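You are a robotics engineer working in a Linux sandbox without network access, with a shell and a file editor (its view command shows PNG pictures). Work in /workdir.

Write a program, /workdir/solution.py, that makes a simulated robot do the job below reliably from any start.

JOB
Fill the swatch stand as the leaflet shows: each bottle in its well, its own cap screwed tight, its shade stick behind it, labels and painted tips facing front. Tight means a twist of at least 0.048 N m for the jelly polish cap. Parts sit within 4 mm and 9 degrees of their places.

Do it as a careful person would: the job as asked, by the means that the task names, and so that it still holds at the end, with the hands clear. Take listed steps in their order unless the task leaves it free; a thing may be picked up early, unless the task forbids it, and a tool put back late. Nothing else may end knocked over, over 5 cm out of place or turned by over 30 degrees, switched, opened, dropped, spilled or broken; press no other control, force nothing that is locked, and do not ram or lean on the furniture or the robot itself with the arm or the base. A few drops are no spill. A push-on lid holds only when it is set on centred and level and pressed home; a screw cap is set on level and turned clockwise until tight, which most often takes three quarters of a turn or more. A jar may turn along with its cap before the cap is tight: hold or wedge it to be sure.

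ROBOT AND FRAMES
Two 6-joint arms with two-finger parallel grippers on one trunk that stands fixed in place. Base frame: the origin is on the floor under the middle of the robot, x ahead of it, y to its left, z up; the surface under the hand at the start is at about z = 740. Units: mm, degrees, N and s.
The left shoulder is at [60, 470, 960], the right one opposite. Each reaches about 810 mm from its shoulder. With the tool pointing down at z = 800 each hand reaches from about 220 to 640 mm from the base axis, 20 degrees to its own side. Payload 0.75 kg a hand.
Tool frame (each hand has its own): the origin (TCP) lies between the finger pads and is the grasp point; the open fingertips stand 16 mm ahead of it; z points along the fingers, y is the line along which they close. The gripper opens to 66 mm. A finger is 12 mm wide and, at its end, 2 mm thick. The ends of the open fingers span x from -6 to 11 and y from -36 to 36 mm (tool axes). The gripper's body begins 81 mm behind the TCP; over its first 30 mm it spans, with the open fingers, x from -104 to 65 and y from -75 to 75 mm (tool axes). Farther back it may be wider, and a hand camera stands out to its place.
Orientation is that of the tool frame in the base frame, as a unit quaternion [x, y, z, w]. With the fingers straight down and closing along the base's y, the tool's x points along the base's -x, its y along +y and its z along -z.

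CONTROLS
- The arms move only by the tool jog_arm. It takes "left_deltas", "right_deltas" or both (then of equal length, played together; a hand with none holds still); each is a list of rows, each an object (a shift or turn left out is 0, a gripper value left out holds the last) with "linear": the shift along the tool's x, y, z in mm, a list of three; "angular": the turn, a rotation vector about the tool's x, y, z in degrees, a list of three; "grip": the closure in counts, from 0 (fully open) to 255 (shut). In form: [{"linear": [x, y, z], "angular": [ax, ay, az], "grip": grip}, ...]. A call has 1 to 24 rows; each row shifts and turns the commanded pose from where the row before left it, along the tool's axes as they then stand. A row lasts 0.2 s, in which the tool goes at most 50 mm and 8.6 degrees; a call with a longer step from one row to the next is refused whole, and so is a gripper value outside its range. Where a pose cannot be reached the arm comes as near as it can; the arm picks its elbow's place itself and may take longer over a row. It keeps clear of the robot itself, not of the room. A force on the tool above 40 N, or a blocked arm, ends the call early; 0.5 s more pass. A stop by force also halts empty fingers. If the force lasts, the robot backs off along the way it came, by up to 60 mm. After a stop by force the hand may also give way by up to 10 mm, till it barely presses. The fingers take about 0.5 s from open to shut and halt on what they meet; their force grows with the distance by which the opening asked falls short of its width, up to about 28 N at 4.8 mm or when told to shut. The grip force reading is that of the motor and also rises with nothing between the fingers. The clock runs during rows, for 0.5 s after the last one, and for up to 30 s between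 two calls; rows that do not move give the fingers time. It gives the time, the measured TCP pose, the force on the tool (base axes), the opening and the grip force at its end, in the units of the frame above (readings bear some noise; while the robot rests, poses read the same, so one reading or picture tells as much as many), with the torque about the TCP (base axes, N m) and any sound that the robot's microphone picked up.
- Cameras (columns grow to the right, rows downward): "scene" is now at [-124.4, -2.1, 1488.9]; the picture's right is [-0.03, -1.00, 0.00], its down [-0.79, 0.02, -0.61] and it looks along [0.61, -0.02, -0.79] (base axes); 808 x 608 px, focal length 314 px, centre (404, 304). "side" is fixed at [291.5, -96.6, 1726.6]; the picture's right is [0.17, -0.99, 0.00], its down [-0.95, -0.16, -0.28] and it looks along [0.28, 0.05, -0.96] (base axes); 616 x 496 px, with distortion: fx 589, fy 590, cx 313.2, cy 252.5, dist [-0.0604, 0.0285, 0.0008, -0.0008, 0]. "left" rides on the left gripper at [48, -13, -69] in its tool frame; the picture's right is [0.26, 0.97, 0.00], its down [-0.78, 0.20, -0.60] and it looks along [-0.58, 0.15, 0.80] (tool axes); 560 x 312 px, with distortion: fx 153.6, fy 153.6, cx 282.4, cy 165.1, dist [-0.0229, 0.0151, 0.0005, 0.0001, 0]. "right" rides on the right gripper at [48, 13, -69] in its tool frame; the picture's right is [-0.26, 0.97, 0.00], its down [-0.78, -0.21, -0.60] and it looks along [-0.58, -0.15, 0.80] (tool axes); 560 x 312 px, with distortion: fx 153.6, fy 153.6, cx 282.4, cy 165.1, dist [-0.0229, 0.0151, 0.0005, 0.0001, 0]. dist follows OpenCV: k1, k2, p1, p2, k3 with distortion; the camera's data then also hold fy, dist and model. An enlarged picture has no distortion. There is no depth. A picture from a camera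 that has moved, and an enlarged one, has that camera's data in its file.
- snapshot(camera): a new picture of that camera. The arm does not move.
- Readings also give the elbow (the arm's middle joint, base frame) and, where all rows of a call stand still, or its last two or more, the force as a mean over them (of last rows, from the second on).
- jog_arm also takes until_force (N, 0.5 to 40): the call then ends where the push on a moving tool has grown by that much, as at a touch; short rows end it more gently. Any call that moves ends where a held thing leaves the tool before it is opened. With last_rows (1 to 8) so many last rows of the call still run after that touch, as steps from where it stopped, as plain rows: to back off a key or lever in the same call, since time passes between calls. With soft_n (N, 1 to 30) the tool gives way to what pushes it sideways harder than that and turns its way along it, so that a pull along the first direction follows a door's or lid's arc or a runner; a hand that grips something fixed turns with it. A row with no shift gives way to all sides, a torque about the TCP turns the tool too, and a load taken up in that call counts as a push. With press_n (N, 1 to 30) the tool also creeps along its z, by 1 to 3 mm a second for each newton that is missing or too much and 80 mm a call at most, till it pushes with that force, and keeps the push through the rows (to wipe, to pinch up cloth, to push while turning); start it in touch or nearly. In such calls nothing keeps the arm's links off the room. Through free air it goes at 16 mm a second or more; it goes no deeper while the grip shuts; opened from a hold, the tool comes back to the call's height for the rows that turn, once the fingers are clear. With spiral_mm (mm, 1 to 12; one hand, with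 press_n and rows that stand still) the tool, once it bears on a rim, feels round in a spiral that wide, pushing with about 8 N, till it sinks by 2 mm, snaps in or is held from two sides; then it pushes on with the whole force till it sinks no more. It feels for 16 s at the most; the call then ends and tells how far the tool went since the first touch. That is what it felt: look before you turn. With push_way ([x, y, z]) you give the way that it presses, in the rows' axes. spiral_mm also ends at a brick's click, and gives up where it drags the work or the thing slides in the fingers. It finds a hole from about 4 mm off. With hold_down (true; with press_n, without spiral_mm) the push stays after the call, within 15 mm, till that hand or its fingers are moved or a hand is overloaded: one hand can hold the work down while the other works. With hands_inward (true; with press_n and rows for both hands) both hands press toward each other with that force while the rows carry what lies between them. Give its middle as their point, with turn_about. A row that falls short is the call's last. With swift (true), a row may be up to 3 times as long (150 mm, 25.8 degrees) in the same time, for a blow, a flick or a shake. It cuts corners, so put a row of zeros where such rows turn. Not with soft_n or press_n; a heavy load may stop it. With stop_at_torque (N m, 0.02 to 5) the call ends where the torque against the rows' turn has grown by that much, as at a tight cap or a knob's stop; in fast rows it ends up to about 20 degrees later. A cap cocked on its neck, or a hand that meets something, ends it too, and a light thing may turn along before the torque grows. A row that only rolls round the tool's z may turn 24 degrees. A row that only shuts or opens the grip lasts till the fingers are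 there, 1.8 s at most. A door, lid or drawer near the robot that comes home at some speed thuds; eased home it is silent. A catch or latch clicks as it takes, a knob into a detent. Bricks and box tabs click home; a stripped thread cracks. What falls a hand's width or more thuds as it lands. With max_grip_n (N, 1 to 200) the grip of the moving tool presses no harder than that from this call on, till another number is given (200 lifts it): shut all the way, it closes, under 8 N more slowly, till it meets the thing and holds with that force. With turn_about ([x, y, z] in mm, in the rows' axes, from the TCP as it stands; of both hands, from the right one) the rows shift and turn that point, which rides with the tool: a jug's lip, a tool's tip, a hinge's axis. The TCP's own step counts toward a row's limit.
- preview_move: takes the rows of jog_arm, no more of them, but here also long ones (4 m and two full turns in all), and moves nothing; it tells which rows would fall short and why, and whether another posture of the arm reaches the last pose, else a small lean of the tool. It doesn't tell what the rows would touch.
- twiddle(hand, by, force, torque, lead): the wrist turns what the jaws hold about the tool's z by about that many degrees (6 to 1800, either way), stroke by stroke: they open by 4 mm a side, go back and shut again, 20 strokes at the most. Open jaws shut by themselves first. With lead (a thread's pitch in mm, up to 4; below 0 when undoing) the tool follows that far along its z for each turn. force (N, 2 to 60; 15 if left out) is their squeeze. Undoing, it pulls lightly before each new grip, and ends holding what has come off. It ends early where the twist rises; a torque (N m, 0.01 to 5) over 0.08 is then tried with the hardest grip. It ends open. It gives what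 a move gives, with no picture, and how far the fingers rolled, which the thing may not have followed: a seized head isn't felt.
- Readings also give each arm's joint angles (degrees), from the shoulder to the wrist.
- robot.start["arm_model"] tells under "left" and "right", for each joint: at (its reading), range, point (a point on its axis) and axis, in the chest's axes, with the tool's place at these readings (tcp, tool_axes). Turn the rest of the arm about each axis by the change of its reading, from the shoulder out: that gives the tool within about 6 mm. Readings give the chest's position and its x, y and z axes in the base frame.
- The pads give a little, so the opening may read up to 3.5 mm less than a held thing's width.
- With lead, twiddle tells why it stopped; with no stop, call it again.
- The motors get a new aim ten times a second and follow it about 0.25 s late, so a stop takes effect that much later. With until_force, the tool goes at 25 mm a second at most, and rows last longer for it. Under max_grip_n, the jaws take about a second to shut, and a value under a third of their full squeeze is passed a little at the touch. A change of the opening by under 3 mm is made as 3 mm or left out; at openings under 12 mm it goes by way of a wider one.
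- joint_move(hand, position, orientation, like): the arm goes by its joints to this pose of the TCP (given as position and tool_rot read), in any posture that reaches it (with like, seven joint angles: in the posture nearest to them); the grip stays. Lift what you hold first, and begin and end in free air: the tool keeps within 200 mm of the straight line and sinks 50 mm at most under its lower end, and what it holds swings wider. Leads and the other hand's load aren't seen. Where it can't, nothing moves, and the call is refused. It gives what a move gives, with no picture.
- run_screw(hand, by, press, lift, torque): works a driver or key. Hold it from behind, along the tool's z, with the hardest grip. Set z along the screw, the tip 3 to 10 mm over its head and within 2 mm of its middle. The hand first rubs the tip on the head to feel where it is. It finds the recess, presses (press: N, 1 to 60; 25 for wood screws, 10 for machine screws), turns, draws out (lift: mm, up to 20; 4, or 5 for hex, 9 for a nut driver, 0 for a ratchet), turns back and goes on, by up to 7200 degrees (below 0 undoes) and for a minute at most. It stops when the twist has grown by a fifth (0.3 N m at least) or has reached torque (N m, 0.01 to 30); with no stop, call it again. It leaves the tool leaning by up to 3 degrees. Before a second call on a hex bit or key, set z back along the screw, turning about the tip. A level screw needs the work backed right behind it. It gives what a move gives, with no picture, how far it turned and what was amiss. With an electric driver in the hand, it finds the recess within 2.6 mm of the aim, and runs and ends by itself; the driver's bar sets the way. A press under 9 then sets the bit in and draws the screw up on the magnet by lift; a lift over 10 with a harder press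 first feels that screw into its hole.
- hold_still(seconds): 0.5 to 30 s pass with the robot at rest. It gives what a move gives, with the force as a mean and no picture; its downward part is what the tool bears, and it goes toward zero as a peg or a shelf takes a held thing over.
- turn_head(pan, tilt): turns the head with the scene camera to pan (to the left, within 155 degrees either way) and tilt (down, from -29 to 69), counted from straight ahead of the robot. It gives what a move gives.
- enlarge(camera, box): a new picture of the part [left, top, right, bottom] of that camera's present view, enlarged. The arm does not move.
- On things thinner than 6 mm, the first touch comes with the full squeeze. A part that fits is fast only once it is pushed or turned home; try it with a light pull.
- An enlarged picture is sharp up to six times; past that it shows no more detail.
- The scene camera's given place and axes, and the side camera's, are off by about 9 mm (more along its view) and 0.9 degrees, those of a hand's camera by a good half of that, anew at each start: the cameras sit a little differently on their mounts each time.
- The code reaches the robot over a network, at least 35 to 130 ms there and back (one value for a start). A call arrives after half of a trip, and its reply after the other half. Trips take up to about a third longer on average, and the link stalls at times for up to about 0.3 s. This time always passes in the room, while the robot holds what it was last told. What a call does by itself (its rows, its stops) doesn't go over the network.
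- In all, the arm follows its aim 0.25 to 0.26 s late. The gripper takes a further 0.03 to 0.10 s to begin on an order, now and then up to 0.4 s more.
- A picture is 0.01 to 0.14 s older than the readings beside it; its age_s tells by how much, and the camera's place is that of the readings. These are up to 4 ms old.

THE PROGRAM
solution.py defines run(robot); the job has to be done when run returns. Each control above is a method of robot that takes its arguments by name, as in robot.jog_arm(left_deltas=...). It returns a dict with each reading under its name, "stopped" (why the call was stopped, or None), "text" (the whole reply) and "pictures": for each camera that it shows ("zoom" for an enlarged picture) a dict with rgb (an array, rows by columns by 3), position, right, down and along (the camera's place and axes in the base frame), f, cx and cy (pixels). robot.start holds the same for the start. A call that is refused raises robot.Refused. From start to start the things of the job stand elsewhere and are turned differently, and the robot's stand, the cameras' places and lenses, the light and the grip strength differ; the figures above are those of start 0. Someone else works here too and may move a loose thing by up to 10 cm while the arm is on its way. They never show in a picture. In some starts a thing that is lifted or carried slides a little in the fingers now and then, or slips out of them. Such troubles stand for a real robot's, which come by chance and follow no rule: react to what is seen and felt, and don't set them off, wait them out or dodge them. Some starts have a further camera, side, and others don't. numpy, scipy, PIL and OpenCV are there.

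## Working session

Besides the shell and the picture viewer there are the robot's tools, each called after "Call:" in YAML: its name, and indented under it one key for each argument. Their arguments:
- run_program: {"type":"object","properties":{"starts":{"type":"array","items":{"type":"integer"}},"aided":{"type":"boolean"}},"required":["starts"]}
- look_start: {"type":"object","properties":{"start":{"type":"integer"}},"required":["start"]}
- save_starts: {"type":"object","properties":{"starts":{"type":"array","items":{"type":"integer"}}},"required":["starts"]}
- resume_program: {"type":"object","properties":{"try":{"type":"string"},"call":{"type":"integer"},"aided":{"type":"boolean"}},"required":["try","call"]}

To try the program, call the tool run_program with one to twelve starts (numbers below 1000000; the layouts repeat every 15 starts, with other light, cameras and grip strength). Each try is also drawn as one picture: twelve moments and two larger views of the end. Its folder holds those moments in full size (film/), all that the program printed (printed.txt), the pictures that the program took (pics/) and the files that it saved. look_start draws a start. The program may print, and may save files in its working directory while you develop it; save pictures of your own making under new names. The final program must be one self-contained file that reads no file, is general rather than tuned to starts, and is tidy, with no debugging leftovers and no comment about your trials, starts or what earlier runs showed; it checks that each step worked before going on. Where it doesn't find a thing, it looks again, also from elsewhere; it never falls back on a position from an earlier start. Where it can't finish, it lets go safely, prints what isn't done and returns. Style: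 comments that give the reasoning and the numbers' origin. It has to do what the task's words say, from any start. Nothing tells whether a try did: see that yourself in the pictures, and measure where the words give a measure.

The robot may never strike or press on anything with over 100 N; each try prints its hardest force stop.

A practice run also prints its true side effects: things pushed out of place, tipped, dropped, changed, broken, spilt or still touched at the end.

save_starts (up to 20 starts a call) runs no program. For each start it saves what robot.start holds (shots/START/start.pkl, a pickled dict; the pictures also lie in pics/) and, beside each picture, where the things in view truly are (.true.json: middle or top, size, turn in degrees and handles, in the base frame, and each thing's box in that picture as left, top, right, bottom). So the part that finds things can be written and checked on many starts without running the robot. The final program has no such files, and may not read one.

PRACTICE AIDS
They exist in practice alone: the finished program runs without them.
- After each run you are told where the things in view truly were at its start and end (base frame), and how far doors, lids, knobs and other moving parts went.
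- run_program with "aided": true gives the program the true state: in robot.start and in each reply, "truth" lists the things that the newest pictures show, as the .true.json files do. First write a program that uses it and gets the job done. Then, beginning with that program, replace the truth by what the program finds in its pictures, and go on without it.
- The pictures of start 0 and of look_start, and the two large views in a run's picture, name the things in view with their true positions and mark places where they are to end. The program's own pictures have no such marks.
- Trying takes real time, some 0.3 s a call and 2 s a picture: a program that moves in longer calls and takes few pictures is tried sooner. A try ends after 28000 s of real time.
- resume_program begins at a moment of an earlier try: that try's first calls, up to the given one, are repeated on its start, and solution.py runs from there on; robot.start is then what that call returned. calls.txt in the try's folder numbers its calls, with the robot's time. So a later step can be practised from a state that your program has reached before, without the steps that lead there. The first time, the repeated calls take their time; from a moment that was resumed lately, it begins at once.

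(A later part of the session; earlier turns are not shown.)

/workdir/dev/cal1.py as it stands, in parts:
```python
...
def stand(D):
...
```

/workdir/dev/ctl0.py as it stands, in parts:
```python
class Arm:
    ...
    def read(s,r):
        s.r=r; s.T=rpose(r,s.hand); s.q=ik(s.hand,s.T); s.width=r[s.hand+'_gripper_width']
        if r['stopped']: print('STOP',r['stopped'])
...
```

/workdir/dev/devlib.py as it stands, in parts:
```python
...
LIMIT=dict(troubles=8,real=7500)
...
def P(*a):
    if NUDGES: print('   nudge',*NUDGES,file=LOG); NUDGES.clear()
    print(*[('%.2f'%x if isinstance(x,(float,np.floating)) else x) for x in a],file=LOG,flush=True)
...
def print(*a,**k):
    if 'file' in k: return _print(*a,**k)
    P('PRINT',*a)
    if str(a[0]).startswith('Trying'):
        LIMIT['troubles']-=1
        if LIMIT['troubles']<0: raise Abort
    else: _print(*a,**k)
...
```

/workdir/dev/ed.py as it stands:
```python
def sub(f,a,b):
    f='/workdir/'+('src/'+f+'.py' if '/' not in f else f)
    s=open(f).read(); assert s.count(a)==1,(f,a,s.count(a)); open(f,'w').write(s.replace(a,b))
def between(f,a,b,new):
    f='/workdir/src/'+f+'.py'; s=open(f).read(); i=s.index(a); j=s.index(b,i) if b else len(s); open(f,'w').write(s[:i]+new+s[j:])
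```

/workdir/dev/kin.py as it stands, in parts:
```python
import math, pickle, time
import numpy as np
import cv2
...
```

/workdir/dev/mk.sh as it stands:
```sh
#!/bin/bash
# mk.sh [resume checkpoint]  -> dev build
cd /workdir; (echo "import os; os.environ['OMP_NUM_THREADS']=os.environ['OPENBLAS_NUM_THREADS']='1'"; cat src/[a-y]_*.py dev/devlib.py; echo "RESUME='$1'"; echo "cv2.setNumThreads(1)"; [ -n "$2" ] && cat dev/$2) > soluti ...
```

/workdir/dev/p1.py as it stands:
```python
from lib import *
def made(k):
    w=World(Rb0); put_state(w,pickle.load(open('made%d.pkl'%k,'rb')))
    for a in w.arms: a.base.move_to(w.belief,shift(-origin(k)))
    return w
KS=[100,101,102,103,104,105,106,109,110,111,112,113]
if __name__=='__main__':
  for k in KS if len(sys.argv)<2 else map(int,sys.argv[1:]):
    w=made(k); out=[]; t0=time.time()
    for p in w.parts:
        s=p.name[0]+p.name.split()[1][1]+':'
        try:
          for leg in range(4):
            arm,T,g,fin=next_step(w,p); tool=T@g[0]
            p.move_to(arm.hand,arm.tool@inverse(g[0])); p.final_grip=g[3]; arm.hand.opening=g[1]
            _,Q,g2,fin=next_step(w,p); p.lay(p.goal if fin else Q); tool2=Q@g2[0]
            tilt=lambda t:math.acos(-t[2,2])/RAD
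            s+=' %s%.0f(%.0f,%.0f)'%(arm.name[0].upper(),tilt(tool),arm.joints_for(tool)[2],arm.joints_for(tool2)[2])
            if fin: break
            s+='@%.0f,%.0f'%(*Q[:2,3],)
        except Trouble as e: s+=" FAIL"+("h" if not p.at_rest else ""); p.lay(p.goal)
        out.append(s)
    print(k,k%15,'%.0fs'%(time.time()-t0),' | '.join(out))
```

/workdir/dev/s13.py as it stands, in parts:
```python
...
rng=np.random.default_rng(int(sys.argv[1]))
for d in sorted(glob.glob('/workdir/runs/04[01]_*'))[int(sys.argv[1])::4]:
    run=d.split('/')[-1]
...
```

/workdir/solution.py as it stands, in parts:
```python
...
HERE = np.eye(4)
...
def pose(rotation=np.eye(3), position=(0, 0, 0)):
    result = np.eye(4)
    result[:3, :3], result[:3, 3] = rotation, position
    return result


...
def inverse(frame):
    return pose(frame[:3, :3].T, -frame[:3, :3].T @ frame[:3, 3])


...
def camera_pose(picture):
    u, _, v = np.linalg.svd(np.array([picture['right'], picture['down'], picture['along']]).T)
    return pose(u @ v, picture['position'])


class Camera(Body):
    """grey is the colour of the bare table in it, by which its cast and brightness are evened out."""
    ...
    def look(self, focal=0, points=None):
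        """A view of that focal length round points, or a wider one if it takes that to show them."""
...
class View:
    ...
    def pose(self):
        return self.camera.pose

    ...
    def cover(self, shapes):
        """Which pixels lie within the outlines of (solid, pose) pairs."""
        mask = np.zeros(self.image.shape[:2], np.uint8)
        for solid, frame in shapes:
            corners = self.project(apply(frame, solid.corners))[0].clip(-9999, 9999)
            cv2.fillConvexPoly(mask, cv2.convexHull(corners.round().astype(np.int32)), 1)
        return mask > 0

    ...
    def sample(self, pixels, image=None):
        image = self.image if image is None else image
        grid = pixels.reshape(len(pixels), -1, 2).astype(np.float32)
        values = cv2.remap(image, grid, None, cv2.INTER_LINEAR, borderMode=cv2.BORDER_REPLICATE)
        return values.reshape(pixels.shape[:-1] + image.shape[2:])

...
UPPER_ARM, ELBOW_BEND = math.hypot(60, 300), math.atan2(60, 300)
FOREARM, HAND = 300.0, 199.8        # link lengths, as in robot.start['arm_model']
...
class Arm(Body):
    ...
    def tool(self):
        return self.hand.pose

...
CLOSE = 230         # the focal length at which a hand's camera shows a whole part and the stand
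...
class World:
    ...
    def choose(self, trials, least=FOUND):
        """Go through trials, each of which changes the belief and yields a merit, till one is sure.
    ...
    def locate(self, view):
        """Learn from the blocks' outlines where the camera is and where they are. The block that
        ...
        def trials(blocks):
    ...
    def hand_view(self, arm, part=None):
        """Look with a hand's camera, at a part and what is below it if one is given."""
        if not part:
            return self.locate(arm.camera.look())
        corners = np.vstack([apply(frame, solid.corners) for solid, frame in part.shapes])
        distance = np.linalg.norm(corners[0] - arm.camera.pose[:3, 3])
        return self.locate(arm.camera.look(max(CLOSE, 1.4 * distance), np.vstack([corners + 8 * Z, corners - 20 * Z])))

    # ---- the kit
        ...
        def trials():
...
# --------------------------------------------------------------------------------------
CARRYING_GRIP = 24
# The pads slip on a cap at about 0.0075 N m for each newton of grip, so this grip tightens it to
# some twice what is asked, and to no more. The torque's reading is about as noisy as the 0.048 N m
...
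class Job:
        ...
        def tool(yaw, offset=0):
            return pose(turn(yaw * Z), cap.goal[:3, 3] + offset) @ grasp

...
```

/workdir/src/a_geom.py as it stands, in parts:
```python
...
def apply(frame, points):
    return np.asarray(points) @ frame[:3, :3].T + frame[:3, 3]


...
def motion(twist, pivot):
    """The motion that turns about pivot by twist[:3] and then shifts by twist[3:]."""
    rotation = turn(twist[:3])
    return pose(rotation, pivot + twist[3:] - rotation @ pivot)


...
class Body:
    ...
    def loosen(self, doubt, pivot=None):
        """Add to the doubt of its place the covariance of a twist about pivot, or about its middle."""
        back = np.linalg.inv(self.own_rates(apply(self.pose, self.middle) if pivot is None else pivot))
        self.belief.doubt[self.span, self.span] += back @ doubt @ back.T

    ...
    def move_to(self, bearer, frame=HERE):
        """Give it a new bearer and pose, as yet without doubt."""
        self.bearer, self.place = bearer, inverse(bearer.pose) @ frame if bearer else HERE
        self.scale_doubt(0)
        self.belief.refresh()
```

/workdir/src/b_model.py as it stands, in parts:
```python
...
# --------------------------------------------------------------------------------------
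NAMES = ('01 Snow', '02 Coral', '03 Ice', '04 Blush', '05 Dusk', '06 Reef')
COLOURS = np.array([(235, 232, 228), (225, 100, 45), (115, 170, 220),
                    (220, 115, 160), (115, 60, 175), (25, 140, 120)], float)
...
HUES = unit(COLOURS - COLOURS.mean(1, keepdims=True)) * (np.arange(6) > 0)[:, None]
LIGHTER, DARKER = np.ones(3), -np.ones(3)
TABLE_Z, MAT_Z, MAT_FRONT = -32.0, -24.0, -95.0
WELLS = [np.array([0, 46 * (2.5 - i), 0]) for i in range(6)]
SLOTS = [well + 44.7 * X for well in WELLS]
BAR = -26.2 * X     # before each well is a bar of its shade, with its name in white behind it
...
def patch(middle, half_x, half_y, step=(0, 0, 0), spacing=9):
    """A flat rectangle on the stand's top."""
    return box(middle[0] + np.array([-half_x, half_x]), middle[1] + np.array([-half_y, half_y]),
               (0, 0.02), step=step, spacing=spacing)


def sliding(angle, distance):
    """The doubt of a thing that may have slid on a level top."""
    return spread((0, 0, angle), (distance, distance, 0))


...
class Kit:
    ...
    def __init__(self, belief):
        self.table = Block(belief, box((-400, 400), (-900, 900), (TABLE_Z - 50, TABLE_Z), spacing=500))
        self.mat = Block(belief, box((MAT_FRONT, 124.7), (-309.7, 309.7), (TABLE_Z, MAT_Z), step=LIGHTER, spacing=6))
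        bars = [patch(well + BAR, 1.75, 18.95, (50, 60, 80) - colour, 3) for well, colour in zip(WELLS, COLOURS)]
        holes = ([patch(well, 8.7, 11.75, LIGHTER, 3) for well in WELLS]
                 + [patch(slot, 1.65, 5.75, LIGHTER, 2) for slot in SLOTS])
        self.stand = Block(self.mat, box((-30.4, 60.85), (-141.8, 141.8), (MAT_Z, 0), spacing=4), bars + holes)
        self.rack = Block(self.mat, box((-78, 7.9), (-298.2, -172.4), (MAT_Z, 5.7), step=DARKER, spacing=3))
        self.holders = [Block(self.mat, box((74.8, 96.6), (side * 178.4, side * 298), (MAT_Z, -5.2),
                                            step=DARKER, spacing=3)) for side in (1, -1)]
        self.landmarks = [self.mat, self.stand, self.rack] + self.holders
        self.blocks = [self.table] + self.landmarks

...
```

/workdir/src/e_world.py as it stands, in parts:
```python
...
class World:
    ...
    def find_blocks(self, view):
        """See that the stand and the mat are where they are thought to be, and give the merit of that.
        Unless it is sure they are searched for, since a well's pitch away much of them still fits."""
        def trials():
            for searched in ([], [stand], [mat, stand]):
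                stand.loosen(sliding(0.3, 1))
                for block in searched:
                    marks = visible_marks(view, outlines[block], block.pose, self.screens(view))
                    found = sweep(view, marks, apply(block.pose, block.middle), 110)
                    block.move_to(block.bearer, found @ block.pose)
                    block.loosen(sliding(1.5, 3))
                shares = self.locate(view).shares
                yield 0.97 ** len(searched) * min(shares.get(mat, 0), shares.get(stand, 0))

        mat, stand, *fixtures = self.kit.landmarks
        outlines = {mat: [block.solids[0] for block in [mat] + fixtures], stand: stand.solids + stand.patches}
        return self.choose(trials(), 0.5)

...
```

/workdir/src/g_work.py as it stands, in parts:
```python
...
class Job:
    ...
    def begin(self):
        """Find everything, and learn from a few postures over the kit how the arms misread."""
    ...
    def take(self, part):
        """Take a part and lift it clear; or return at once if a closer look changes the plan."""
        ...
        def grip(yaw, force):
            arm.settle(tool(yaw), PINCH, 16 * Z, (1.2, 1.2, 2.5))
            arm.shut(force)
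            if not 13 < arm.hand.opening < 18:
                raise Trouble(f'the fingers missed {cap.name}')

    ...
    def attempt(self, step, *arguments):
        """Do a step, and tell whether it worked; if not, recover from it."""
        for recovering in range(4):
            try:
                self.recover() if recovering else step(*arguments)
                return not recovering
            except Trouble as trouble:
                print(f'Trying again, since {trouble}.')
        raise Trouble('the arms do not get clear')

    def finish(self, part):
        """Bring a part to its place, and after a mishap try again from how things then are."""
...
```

View /workdir/pics/a.png

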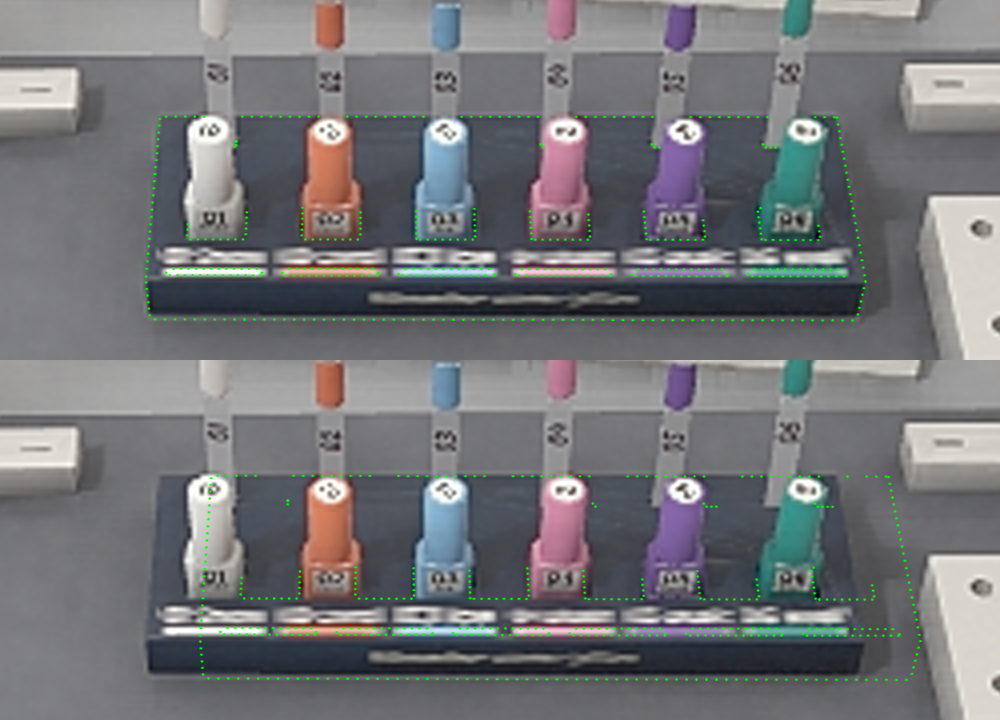

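```bash
cd /workdir/dev; cat > /tmp/e.py <<'E'
from ed import *
sub('e_world','''        outlines = {mat: [block.solids[0] for block in [mat] + fixtures], stand: stand.solids + stand.patches}
''','''        # The wells are left out: filled, their outlines would fit between the bottles.
        outlines = {mat: [block.solids[0] for block in [mat] + fixtures], stand: stand.solids + self.kit.bars}
''')
sub('e_world','yield 0.97 ** len(searched) * min(','yield (0.92 if searched else 1) * min(')
sub('b_model','''        bars = [patch(well + BAR, 1.75, 18.95, (50, 60, 80) - colour, 3) for well, colour in zip(WELLS, COLOURS)]
''','''        self.bars = [patch(well + BAR, 1.75, 18.95, NAVY - colour, 3) for well, colour in zip(WELLS, COLOURS)]
''')
sub('b_model','spacing=4), bars + holes)','spacing=4), self.bars + holes)')
sub('b_model','LIGHTER, DARKER = np.ones(3), -np.ones(3)\n','LIGHTER, DARKER = np.ones(3), -np.ones(3)\nNAVY = np.array([50, 60, 80])       # the stand\n')
E
PYTHONPATH=. python /tmp/e.py; sed -i 's/\[int(sys.argv\[1\])::4\]:/[int(sys.argv[1])+2::4]:/' s13.py
export OMP_NUM_THREADS=1 OPENBLAS_NUM_THREADS=1; (timeout 570 python s13.py 0 > /tmp/a0.txt 2>&1 & timeout 570 python s13.py 1 > /tmp/a1.txt 2>&1; wait); cat /tmp/a0.txt /tmp/a1.txt
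```

```text
rt1048 6  | 0.95 0.0 0.9 0s | 0.88 0.0 0.9 6s | 0.88 0.0 0.9 8s | 0.88 0.2 0.9 19s | 0.88 0.1 0.9 16s
rt1048 1320  | 0.78 0.0 0.3 18s | 0.71 0.0 0.3 18s | 0.72 0.4 0.3 18s | 0.71 0.4 0.3 17s | 0.71 0.4 0.3 15s
300002 6  | 0.95 0.0 0.6 0s | 0.87 0.0 0.6 7s | 0.87 0.0 0.6 6s | 0.88 0.2 0.6 15s | 0.87 0.1 0.6 16s
300002 1258  | 0.75 0.0 0.4 15s | 0.69 0.0 0.5 15s | 0.69 0.0 0.5 18s | 0.69 0.3 0.5 18s | 0.69 0.3 0.5 19s
300007 6  | 0.96 0.0 0.8 0s | 0.88 0.0 0.8 8s | 0.88 0.0 0.8 7s | 0.88 0.2 0.8 19s | 0.88 0.2 0.9 17s
300007 1280  | 0.72 0.0 0.4 17s | 0.68 0.6 0.5 19s | 0.67 0.0 0.5 15s | 0.68 0.6 0.5 17s | 0.68 0.6 0.5 17s
300011 6  | 0.94 0.0 0.5 0s | 0.87 0.0 0.5 6s | 0.87 0.0 0.5 7s | 0.87 0.2 0.5 22s | 0.87 0.2 0.6 22s
300011 1245  | 0.75 0.0 0.6 18s | 0.69 0.4 0.7 18s | 0.69 0.4 0.7 17s | 0.69 0.4 0.7 19s | 0.69 0.4 0.7 16s
rt1049 6  | 0.89 0.0 0.8 0s | 0.82 0.0 0.8 8s | 0.82 0.0 0.8 6s | 0.82 0.3 0.8 18s | 0.81 0.3 0.8 15s
rt1049 1350  | 0.70 0.0 0.3 19s | 0.64 0.5 0.5 17s | 0.64 0.0 0.3 16s | 0.65 0.5 0.5 16s | 0.65 0.4 0.4 17s
300004 6  | 0.96 0.0 0.6 0s | 0.89 0.0 0.6 7s | 0.88 0.0 0.6 8s | 0.89 0.1 0.6 16s | 0.89 0.1 0.6 16s
300004 1291  | 0.75 0.0 0.6 15s | 0.69 0.3 0.7 17s | 0.69 0.0 0.6 17s | 0.69 0.3 0.7 19s | 0.69 0.3 0.7 18s
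300008 6  | 0.97 0.0 0.6 0s | 0.80 0.0 46.2 0s | 0.89 0.0 0.6 7s | 0.89 0.3 0.6 18s | 0.89 0.3 0.6 19s
300008 1286  | 0.78 0.0 0.4 18s | 0.72 0.3 0.5 18s | 0.72 0.0 0.5 18s | 0.72 0.3 0.5 17s | 0.72 0.3 0.5 17s
300013 6  | 0.95 0.0 0.7 0s | 0.88 0.0 0.8 6s | 0.88 0.0 0.8 6s | 0.88 0.2 0.8 22s | 0.88 0.2 0.8 18s
300013 1372  | 0.78 0.0 0.7 19s | 0.72 0.0 0.8 16s | 0.72 0.4 0.8 16s | 0.71 0.4 0.8 20s | 0.72 0.4 0.8 18s
```

```bash
cd /workdir; sed -i 's/yield (0.92 if searched else 1) \* min(/yield (0.85 if searched else 0.92) * min(/; s/        return self.choose(trials(), 0.5)$/        return self.choose(trials(), 0.45)/' src/e_world.py; awk '/^PUT bottle 02 Coral  #87/{p=1} /^RECOVER #125/{p=0} p' runs/045_start17/out.txt | tr -s ' ' | cut -c1-150 | grep -v nudge | head -16; echo; cat runs/04[01]_*/out.txt | grep -E "^  (held|see|glance) " | sed -E 's/^  (held|see|glance)( [0-9]+)+ (#[0-9]+ )?//' | awk '{print substr($1,2,1)}' | sort | uniq -c | tr '\n' ' '; grep -E "^  (held|see|glance)( [0-9]+)+ (#[0-9]+ )?.[04]" runs/04[01]_*/out.txt | grep -E "(#[0-9]+|glance [0-9]+) .[04]" | cut -c6-90 | head -30
```

```text
PUT bottle 02 Coral #87 clock 169 real 226 cpu 27 stand [-25. -32.4 12. ]
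 plan left tilt 45 res 36 elbow 77 [-130. 56. -32. 0. 0. 0.] cpu 0.2
 held 28 29 #90 90..9 1.2 04... 0.5 0.49/0.17/1.00/0.12/0.13/0.50/0.90/0.23/0.77/0.78/0.79 d [ 0.5 0.2 0.1 -0.5 0.7 0.9] at [-132.4 56.8 -13.7 0.8 -0.
 held 30 31 #93 94... 8.3 04... 0.6 0.47/0.02/1.00/0.11/0.11/0.45/0.48/0.04/0.77/0.77/0.84 d [ 0.3 0.4 0.7 -1.2 -7.9 0.1] at [-131.4 48.6 -25.4 0.8 -0
 held 32 33 #96 94... 9.8 08... 0.6 0.39/1.00/1.00/0.11/0.13/0.90/0.09/0.00/0.73/0.00/0.72/0.63/0.10 d [ 0.3 -0.4 0.7 -0.3 -9.5 -0.1] at [-130.4 45.7 
 held 34 35 #99 95... 0.3 07... 1.5 0.00/0.80/0.00/0.79/0.41/0.15 d [ 0. 0. 0.2 0.2 -0.2 0.1] at [-130.6 46.4 -31.6 -0.4 -0.4 0.1] 
 see 36 #102 04... 10.8 0.34/0.39 d [-0.4 0. 5.8 -5.6 -0.5 -0.3] at [-136.3 45.8 -32.3 0. 0.4 5.9] 
TAKE bottle 02 Coral #103 clock 205 real 293 cpu 45 stand [-24.2 -32.2 11.9]
 plan right tilt 52 res 34 elbow 67 [-136. 46. -32. 0. 0. 6.] cpu 0.2
 see 37 #111 04400 16.8 0.08/0.26/0.40/0.41/0.45/0.34/0.24/0.17/0.14/0.40/0.41/0.45/0.34/0.24/0.17/0.14/0.36/0.34/0.33/0.53/0.29/0.31/0.31/0.50/0.44/0
TAKE bottle 02 Coral #111 clock 230 real 317 cpu 49 stand [-24.1 -32.3 11.7]
 plan left tilt 20 res 34 elbow 67 [-142. 66. -24. 99. -10. -0. 100.] cpu 0.4
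 see 38 #117 90... 2.8 0.29/0.64/0.75/0.75/0.97 d [-125.7 10.3 -126. 15.6 -2. -8. ] at [-126.6 63.8 -32. -0. 0. -3.4] 
TAKE bottle 02 Coral #117 clock 255 real 338 cpu 51 stand [-24.1 -32.3 11.7]
 plan right tilt 36 res 33 elbow 66 [-127. 64. -32. -0. 0. -3.] cpu 0.1
 see 39 #123 907.. 2.0 0.98 d [-0. -0. 0.7 -0.2 1.8 -0. ] at [-126.8 65.6 -32. -0. 0. -2.8] 

    519 .       6 0       4 4      26 5     211 6    1253 7    1806 8     601 9 040_start1047/out.txt:  held 153 154 #388 90.8. 9.4 97.40 0.4 0.98/0.83 d [ 0.2 -0.1 
040_start1047/out.txt:  see 166 #463 005.8 2.7 0.56/0.96 d [ 0.3  0.   0.   1.9 -0.2 
040_start1047/out.txt:  see 167 #465 049.8 4.7 0.86 d [ 0.5  0.5  0.1 -0.3 -0.6 -1.7]
040_start1047/out.txt:  held 300 301 #1020 90... 3.1 98... 0.2 0.98/0.79 d [-0.6  1.7
040_start1048/out.txt:  see 63 #161 90... 4.0 0.95 d [-0.1 -0.2  0.4 -0.  -0.2  0.1] 
040_start1049/out.txt:  held 102 #277 90.8. 0.5 0.76/0.76/0.69 d [-0.4 -0.5  0.4  0.8
040_start1049/out.txt:  glance 148 949.7 1.3
040_start1049/out.txt:  glance 149 949.7 0.3
041_start300002/out.txt:  held 131 #352 949.6 0.7 0.87 d [ 0.3  0.1 -0.   1.8  0.1  0
041_start300013/out.txt:  see 58 #165 90... 5.8 1.00 d [-0.  -0.1  0.6 -0.4 -0.2  0.3
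```

```bash
cd /workdir/dev; cat > x12.py <<'E'
def work(self):
    self.begin(); P_=self.world.parts; kit=self.kit; k=K%2
    def shove(b,x,y,a):
        P('SHOVE',x,y,a); b.move_to(b.bearer,motion(np.r_[a*Z,x,y,0],apply(b.pose,b.middle))@b.pose); b.loosen(sliding(.02,.1))
    shove(kit.stand,*((20,15,-6),(-12,-20,4))[k]); self.finish(P_[0])
    while P_[1].at_rest: self.take(P_[1])
    shove(kit.stand,*((-10,25,0),(8,5,2))[k]); self.finish(P_[1])
    shove(kit.mat,*((-25,30,4),(10,-12,-2))[k]); self.finish(P_[6])
    self.finish(P_[13])
    self.attempt(self.look_round)
Job.work=work
Job.tighten=lambda j,cap: j.finished.add(cap)
LIMIT['troubles']=8
E
./mk.sh "" x12.py; timeout 300 python fake.py 102 2>&1 | tail -3 | cut -c1-200
```

```text
tab1 0/29; pub1 0/26; tab2 0/22; pub2 0/24; tab2 0/23; pub2 0/27; tab3 0/22; pub3 0/25; tab3 0/41; pub3 0/26; tab4 0/43; pub4 0/25; tab4 0/39; pub4 0/26; tab5 0/33; pub5 0/25; tab5 0/29; pub5 0/31; ta
2695.9999999998054 797
```

Call:
run_program:
  starts: [2,17]

```text
start 2: the program ran to its end; ended at 406 s after 202 calls; force stops 0; side effects: none; picture: runs/046_start2/film.png
truly, at the start (base frame, mm): jelly polish bottle middle [523.0, 187.0, 768.0], turned -90.0 degrees; shade stick middle [616.0, -243.0, 800.0], turned -90.0 degrees; jelly polish bottle middle [473.0, 142.0, 768.0], turned -90.0 degrees; shade stick middle [616.0, 190.0, 800.0], turned -90.0 degrees; jelly polish bottle middle [523.0, 232.0, 768.0], turned -90.0 degrees; shade stick middle [616.0, -329.0, 800.0], turned -90.0 degrees; jelly polish bottle middle [473.0, 232.0, 768.0], turned -90.0 degrees; shade stick middle [616.0, 233.0, 800.0], turned -90.0 degrees; jelly polish bottle middle [523.0, 142.0, 768.0], turned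 -90.0 degrees; shade stick middle [616.0, 147.0, 800.0], turned -90.0 degrees; jelly polish bottle middle [473.0, 187.0, 768.0], turned -90.0 degrees; shade stick middle [616.0, -286.0, 800.0], turned -90.0 degrees; jelly polish cap middle [473.0, -328.0, 782.0], turned -90.0 degrees; jelly polish cap middle [523.0, -283.0, 782.0], turned -90.0 degrees; jelly polish cap middle [473.0, -238.0, 782.0], turned -90.0 degrees; jelly polish cap middle [523.0, -328.0, 782.0], turned -90.0 degrees
truly, at the end (base frame, mm): jelly polish bottle middle [534.0, 68.0, 779.0], turned -90.0 degrees; shade stick middle [615.0, -243.0, 800.0], turned -90.0 degrees; jelly polish bottle middle [534.0, 21.0, 779.0], turned -89.0 degrees; shade stick middle [578.0, 21.0, 804.0], turned -91.0 degrees; jelly polish bottle middle [523.0, 232.0, 768.0], turned -90.0 degrees; shade stick middle [615.0, -329.0, 800.0], turned -90.0 degrees; jelly polish bottle middle [473.0, 232.0, 768.0], turned -90.0 degrees; shade stick middle [615.0, 233.0, 800.0], turned -90.0 degrees; jelly polish bottle middle [523.0, 142.0, 768.0], turned -90.0 degrees; shade stick middle [615.0, 147.0, 800.0], turned -90.0 degrees; jelly polish bottle middle [473.0, 187.0, 768.0], turned -90.0 degrees; shade stick middle [615.0, -286.0, 800.0], turned -90.0 degrees; jelly polish cap middle [534.0, 68.0, 798.0], turned -73.0 degrees; jelly polish cap middle [523.0, -283.0, 782.0], turned -90.0 degrees; jelly polish cap middle [473.0, -238.0, 782.0], turned -90.0 degrees; jelly polish cap middle [523.0, -328.0, 782.0], turned -90.0 degrees
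Not done: bottle 03 Ice, bottle 04 Blush, bottle 05 Dusk, bottle 06 Reef, cap 02 Coral, cap 03 Ice, cap 04 Blush, cap 05 Dusk, cap 06 Reef, stick 01 Snow, stick 03 Ice, stick 04 Blush, stick 05 Dusk, stick 06 Reef

start 17: the program ran to its end; ended at 390 s after 192 calls; force stops 0; side effects: none; picture: runs/046_start17/film.png
truly, at the start (base frame, mm): jelly polish bottle middle [523.0, 187.0, 768.0], turned -90.0 degrees; shade stick middle [616.0, -243.0, 800.0], turned -90.0 degrees; jelly polish bottle middle [473.0, 142.0, 768.0], turned -90.0 degrees; shade stick middle [616.0, 190.0, 800.0], turned -90.0 degrees; jelly polish bottle middle [523.0, 232.0, 768.0], turned -90.0 degrees; shade stick middle [616.0, -329.0, 800.0], turned -90.0 degrees; jelly polish bottle middle [473.0, 232.0, 768.0], turned -90.0 degrees; shade stick middle [616.0, 233.0, 800.0], turned -90.0 degrees; jelly polish bottle middle [523.0, 142.0, 768.0], turned -90.0 degrees; shade stick middle [616.0, 147.0, 800.0], turned -90.0 degrees; jelly polish bottle middle [473.0, 187.0, 768.0], turned -90.0 degrees; shade stick middle [616.0, -286.0, 800.0], turned -90.0 degrees; jelly polish cap middle [473.0, -328.0, 782.0], turned -90.0 degrees; jelly polish cap middle [523.0, -283.0, 782.0], turned -90.0 degrees; jelly polish cap middle [473.0, -238.0, 782.0], turned -90.0 degrees; jelly polish cap middle [523.0, -328.0, 782.0], turned -90.0 degrees
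truly, at the end (base frame, mm): jelly polish bottle middle [534.0, 68.0, 779.0], turned -91.0 degrees; shade stick middle [615.0, -243.0, 800.0], turned -90.0 degrees; jelly polish bottle middle [534.0, 20.0, 779.0], turned -88.0 degrees; shade stick middle [575.0, 21.0, 804.0], turned -90.0 degrees; jelly polish bottle middle [523.0, 232.0, 768.0], turned -90.0 degrees; shade stick middle [615.0, -329.0, 800.0], turned -90.0 degrees; jelly polish bottle middle [473.0, 232.0, 768.0], turned -90.0 degrees; shade stick middle [615.0, 233.0, 800.0], turned -90.0 degrees; jelly polish bottle middle [523.0, 142.0, 768.0], turned -90.0 degrees; shade stick middle [615.0, 147.0, 800.0], turned -90.0 degrees; jelly polish bottle middle [473.0, 187.0, 768.0], turned -90.0 degrees; shade stick middle [615.0, -286.0, 800.0], turned -90.0 degrees; jelly polish cap middle [534.0, 68.0, 798.0], turned -14.0 degrees; jelly polish cap middle [523.0, -283.0, 782.0], turned -90.0 degrees; jelly polish cap middle [473.0, -238.0, 782.0], turned -90.0 degrees; jelly polish cap middle [523.0, -328.0, 782.0], turned -90.0 degrees
Not done: bottle 03 Ice, bottle 04 Blush, bottle 05 Dusk, bottle 06 Reef, cap 02 Coral, cap 03 Ice, cap 04 Blush, cap 05 Dusk, cap 06 Reef, stick 01 Snow, stick 03 Ice, stick 04 Blush, stick 05 Dusk, stick 06 Reef
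```

```bash
cd /workdir; ls runs/046_start17 | grep -v -E "^(v[0-9]|ck)" ; grep -E "^(PRINT Try|FIND)" runs/046_start*/out.txt | sed -E 's/(FIND #[0-9]+) \[[^]]*\].* blocks/\1 blocks/' | tr -s ' '| cut -c10-150; awk '/^PUT stick/{p=1} p' runs/046_start17/out.txt | tr -s ' ' | cut -c1-200 | tail -14
```

```text
calls.txt
film
film.png
out.txt
pics
printed.txt
runs.pkl
solution.py
start17/out.txt:FIND #8 blocks [0. 0. 0.] [-0.5 0.1 -0. ] [ 0.3 -0.1 -0.1] [-0. 0. 0.] [-0.1 -0.2 -0. ]
start17/out.txt:PRINT Trying again, since stick 02 Coral is not where it was thought to be.
start17/out.txt:FIND #158 blocks [ 0. -0. -0.] [-0.5 0.1 0.1] [-0.1 -0.1 0. ] [ 0.7 -0. 0.2] [-0.1 -0.2 -0.1]
start17/out.txt:FIND #192 blocks [ 0. 0. -0.] [-0.5 0.1 0.1] [-0. -0.1 -0. ] [ 0.4 -0.1 0.2] [-0.2 -0.2 -0. ]
start2/out.txt:FIND #8 blocks [0. 0. 0.] [-0.5 0. 0. ] [ 0.3 -0.1 -0.1] [-0.3 0.1 -0. ] [-0.4 -0.3 0. ]
start2/out.txt:PRINT Trying again, since the stand is not where it was thought to be.
start2/out.txt:FIND #69 blocks [0. 0. 0.] [-0.4 0. 0. ] [ 0. -0.1 -0. ] [-0.4 0.2 -0. ] [-0.2 -0.3 0. ]
start2/out.txt:PRINT Trying again, since there is no way to bring cap 01 Snow to its place.
start2/out.txt:FIND #127 blocks [0. 0. 0.] [-0.5 0.1 0. ] [ 0.1 -0.1 -0. ] [-0. 0. 0.1] [-0.4 -0.2 0. ]
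start2/out.txt:FIND #202 blocks [ 0. -0. 0.] [-0.5 0.2 0. ] [-0.1 0. 0. ] [-0.1 0. 0.1] [-0.5 -0.2 0. ]
PUT stick 02 Coral #169 clock 351 real 532 cpu 63 stand [-0.5 0.1 0.1]
 plan left tilt 50 res 17 elbow 44 [ 44. 69. -18. 0. 0. 0.] final cpu 0.0
 held 56 57 #172 99.9. 0.9 98.7. 6.4 0.82/0.89 d [-0.1 0.2 0.2 0.8 -0.9 -0.4] at [45.8 68.6 18.2 -0. 0.3 0.4] 
 nudge (-0.2 -1.1 3)
 held 58 59 #175 99.8. 0.2 98.6. 0.3 0.93/0.94 d [-0.1 -0.1 0.1 0.1 -0.2 -0.1] at [45.1 66.7 8. -0.1 0.3 0.1] 
 nudge (-0.4 -1.4 1) (0.3 -0.7 0) v(-1.5 0.5 -8.6)
 held 60 61 #180 99.9. 0.4 97.0. 0.2 0.79/0.93 d [-0.3 -0.4 -0.3 0.5 -0.2 -0.4] at [43.2 69.5 -8.9 0.1 -0.3 -0.5] 
 ENTERED 8
 lower [-0.1 -0.2 -0.2 0. -1.3 1.7] at [ 44.3 68. -17.3]
 see 62 #184 98.9. 0.4 0.80 d [-0.4 -0.6 -0.3 -0.1 -0.4 0.7] at [ 44.2 68.9 -17.3 -0.6 0.4 -0.2] 
LOOK_ROUND #185 clock 378 real 585 cpu 66 stand [-0.4 0.2 0. ]
FIND #192 [63, 64, 65] b1:20 b2:20 b3:10[-11 280 -24 0 0 0] b4:9[-61 280 -24 0 0 1] b5:9[-11 190 -24 0 0 1] b6:9[-61 235 -24 0 0 1] c1:19 c2:10 c3:9 c4:10 c5:9 c6:9 s1:8 s2:19 s3:8 s4:8 s5:8 s6:8 bloc
PRINT Not done: bottle 03 Ice, bottle 04 Blush, bottle 05 Dusk, bottle 06 Reef, cap 02 Coral, cap 03 Ice, cap 04 Blush, cap 05 Dusk, cap 06 Reef, stick 01 Snow, stick 03 Ice, stick 04 Blush, stick 05 
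END #192 clock 389 real 600 cpu 70 pics 76
```

```bash
cd /workdir/dev; cat > /tmp/e.py <<'E'
from ed import *
sub('a_geom','import math\n','''"""Fill a swatch stand: six bottles into their wells, their caps screwed on tight, and their shade
sticks into the slots behind them.

The arms read their own pose only to some mm and degrees, while the holes leave less than a mm of
play. So the cameras do the measuring: the outlines of a model of the kit and of the fingers are
fitted to each picture, and one Kalman filter shares out what they show among the things' places
and the errors of arms and cameras.

Each part is taken, looked at in the hand, lined up over its hole and lowered into it. A part that
one arm can't bring home is put down on the way for a new grip. Each step is checked; after a
mishap the robot looks round and plans anew from how things then are.
"""
import math
''')
sub('b_model',"NAMES = ('01 Snow'","# The shades from left to right, as the leaflet and the stand's print have them.\nNAMES = ('01 Snow'")
sub('g_work','''            except Trouble as trouble:
                print(f'Trying again''','''            except (Trouble, self.robot.Refused) as trouble:
                print(f'Trying again''')
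E
PYTHONPATH=. python /tmp/e.py; cd ..; cat src/[a-y]_*.py > /tmp/final.py; python -m pyflakes /tmp/final.py 2>&1 | head; awk 'length>118 {print NR": "$0}' /tmp/final.py; python - <<'E'
import ast,re,collections
s=open('/tmp/final.py').read(); t=ast.parse(s)
names=collections.Counter(re.findall(r'[A-Za-z_]\w*',re.sub(r'#.*','',s)))
d=set()
for n in ast.walk(t):
    if isinstance(n,(ast.FunctionDef,ast.ClassDef)): d.add(n.name)
    if isinstance(n,ast.Name) and isinstance(n.ctx,ast.Store): d.add(n.id)
    if isinstance(n,ast.Attribute) and isinstance(n.ctx,ast.Store): d.add(n.attr)
    if isinstance(n,ast.alias): d.add(n.asname or n.name)
    if isinstance(n,ast.arg): d.add(n.arg)
print('used once:',[x for x in d if names[x]<2])
E
grep -n -i -E "trial[^s_(]|start [0-9]|run [0-9]|earlier|debug|layout|print\(" /tmp/final.py
```

```text
python3.13: No module named pyflakes
849:     upper = np.arctan2(np.hypot(x, y), z) - np.arccos((UPPER_ARM ** 2 + span ** 2 - FOREARM ** 2) / (2 * UPPER_ARM * span))
909:         self.camera = Camera(robot, name, self.hand, inverse(self.reading) @ camera_pose(robot.start['pictures'][name]))
997:             self.ways, passed = np.where(moving, np.sign(joints - passed), self.ways), np.where(moving, joints, passed)
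1169:         view.shares = outcomes[self.choose(trials(sorted(counts, key=counts.get, reverse=True)), 0.1) if counts else 0]
1178:         return self.locate(arm.camera.look(max(CLOSE, 1.4 * distance), np.vstack([corners + 8 * Z, corners - 20 * Z])))
1297:         painted = view.sample(inside, view.cover([(solid, frame) for solid in part.stickers]).astype(np.float32)) < 0.1
1337:         alike = [shape for other in self.parts for shape in other.shapes if other is not part and other.shade == part.shade]
1338:         mask = mask * ~view.cover(alike + [(printed, self.kit.stand.pose)] + [(solid, HERE) for solid in self.clutter])
1503:     grasp_costs = np.array([grasp.cost + 1.5 * sum(grasp is failed for failed in part.failed_grasps) for grasp in grasps])
1507:     costs[:, goals:ends, :, [grasp.tool[0, 2] > 0 for grasp in grasps]] = np.inf    # taken from the front, it need not topple
used once: []
1439:        """Look at what a hand holds, and correct its place in the hand. Earlier looks count on,
1906:                print(f'Trying again, since {trouble}.')
1938:            print(f'Stopped, since {trouble}.')
1940:    print('Not done: ' + ', '.join(left) if left else 'The stand is filled and the caps are tight.')
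```

```bash
cd /workdir/dev; cat > /tmp/e.py <<'E'
from ed import *
sub('d_arm','''    upper = np.arctan2(np.hypot(x, y), z) - np.arccos((UPPER_ARM ** 2 + span ** 2 - FOREARM ** 2) / (2 * UPPER_ARM * span))
''','''    raised = np.arccos((UPPER_ARM ** 2 + span ** 2 - FOREARM ** 2) / (2 * UPPER_ARM * span))
    upper = np.arctan2(np.hypot(x, y), z) - raised
''')
sub('d_arm','''        self.camera = Camera(robot, name, self.hand, inverse(self.reading) @ camera_pose(robot.start['pictures'][name]))
''','''        mount = inverse(self.reading) @ camera_pose(robot.start['pictures'][name])
        self.camera = Camera(robot, name, self.hand, mount)
''')
sub('d_arm','''            self.ways, passed = np.where(moving, np.sign(joints - passed), self.ways), np.where(moving, joints, passed)
''','''            self.ways = np.where(moving, np.sign(joints - passed), self.ways)
            passed = np.where(moving, joints, passed)
''')
sub('e_world','''        view.shares = outcomes[self.choose(trials(sorted(counts, key=counts.get, reverse=True)), 0.1) if counts else 0]
''','''        best = self.choose(trials(sorted(counts, key=counts.get, reverse=True)), 0.1) if counts else 0
        view.shares = outcomes[best]
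''')
sub('e_world','''        distance = np.linalg.norm(corners[0] - arm.camera.pose[:3, 3])
        return self.locate(arm.camera.look(max(CLOSE, 1.4 * distance), np.vstack([corners + 8 * Z, corners - 20 * Z])))
''','''        focal = max(CLOSE, 1.4 * np.linalg.norm(corners[0] - arm.camera.pose[:3, 3]))       # 1.4 pixels a mm
        return self.locate(arm.camera.look(focal, np.vstack([corners + 8 * Z, corners - 20 * Z])))
''')
sub('e_world','''        painted = view.sample(inside, view.cover([(solid, frame) for solid in part.stickers]).astype(np.float32)) < 0.1
''','''        stickers = view.cover([(solid, frame) for solid in part.stickers])
        painted = view.sample(inside, stickers.astype(np.float32)) < 0.1
''')
sub('e_world','''        alike = [shape for other in self.parts for shape in other.shapes if other is not part and other.shade == part.shade]
        mask = mask * ~view.cover(alike + [(printed, self.kit.stand.pose)] + [(solid, HERE) for solid in self.clutter])
''','''        alike = [other for other in self.parts if other is not part and other.shade == part.shade]
        explained = [shape for other in alike for shape in other.shapes] + [(printed, self.kit.stand.pose)]
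        mask = mask * ~view.cover(explained + [(solid, HERE) for solid in self.clutter])
''')
sub('f_plan','''    grasp_costs = np.array([grasp.cost + 1.5 * sum(grasp is failed for failed in part.failed_grasps) for grasp in grasps])
''','''    failures = [sum(grasp is failed for failed in part.failed_grasps) for grasp in grasps]
    grasp_costs = np.array([grasp.cost for grasp in grasps]) + 1.5 * np.array(failures)
''')
sub('f_plan','''    costs[:, goals:ends, :, [grasp.tool[0, 2] > 0 for grasp in grasps]] = np.inf    # taken from the front, it need not topple
''','''    costs[:, goals:ends, :, [grasp.tool[0, 2] > 0 for grasp in grasps]] = np.inf    # from the front: no need
''')
sub('g_work','CARRYING_GRIP = 24\n','CARRYING_GRIP = 24      # N; nearly all that the gripper has, since the pads are small\n')
E
PYTHONPATH=. python /tmp/e.py; ./mk.sh; timeout 400 python fake.py 102 2>&1 | tail -1 | cut -c1-200; cd ..; cat src/[a-y]_*.py > solution.py; cp solution.py final_v1.py; python -c "import ast;ast.parse(open('solution.py').read())"; wc solution.py; grep -n -E "open\(|pickle|import os|truth" solution.py
```

```text
2695.9999999998054 797
 1947 12257 98642 solution.py
```

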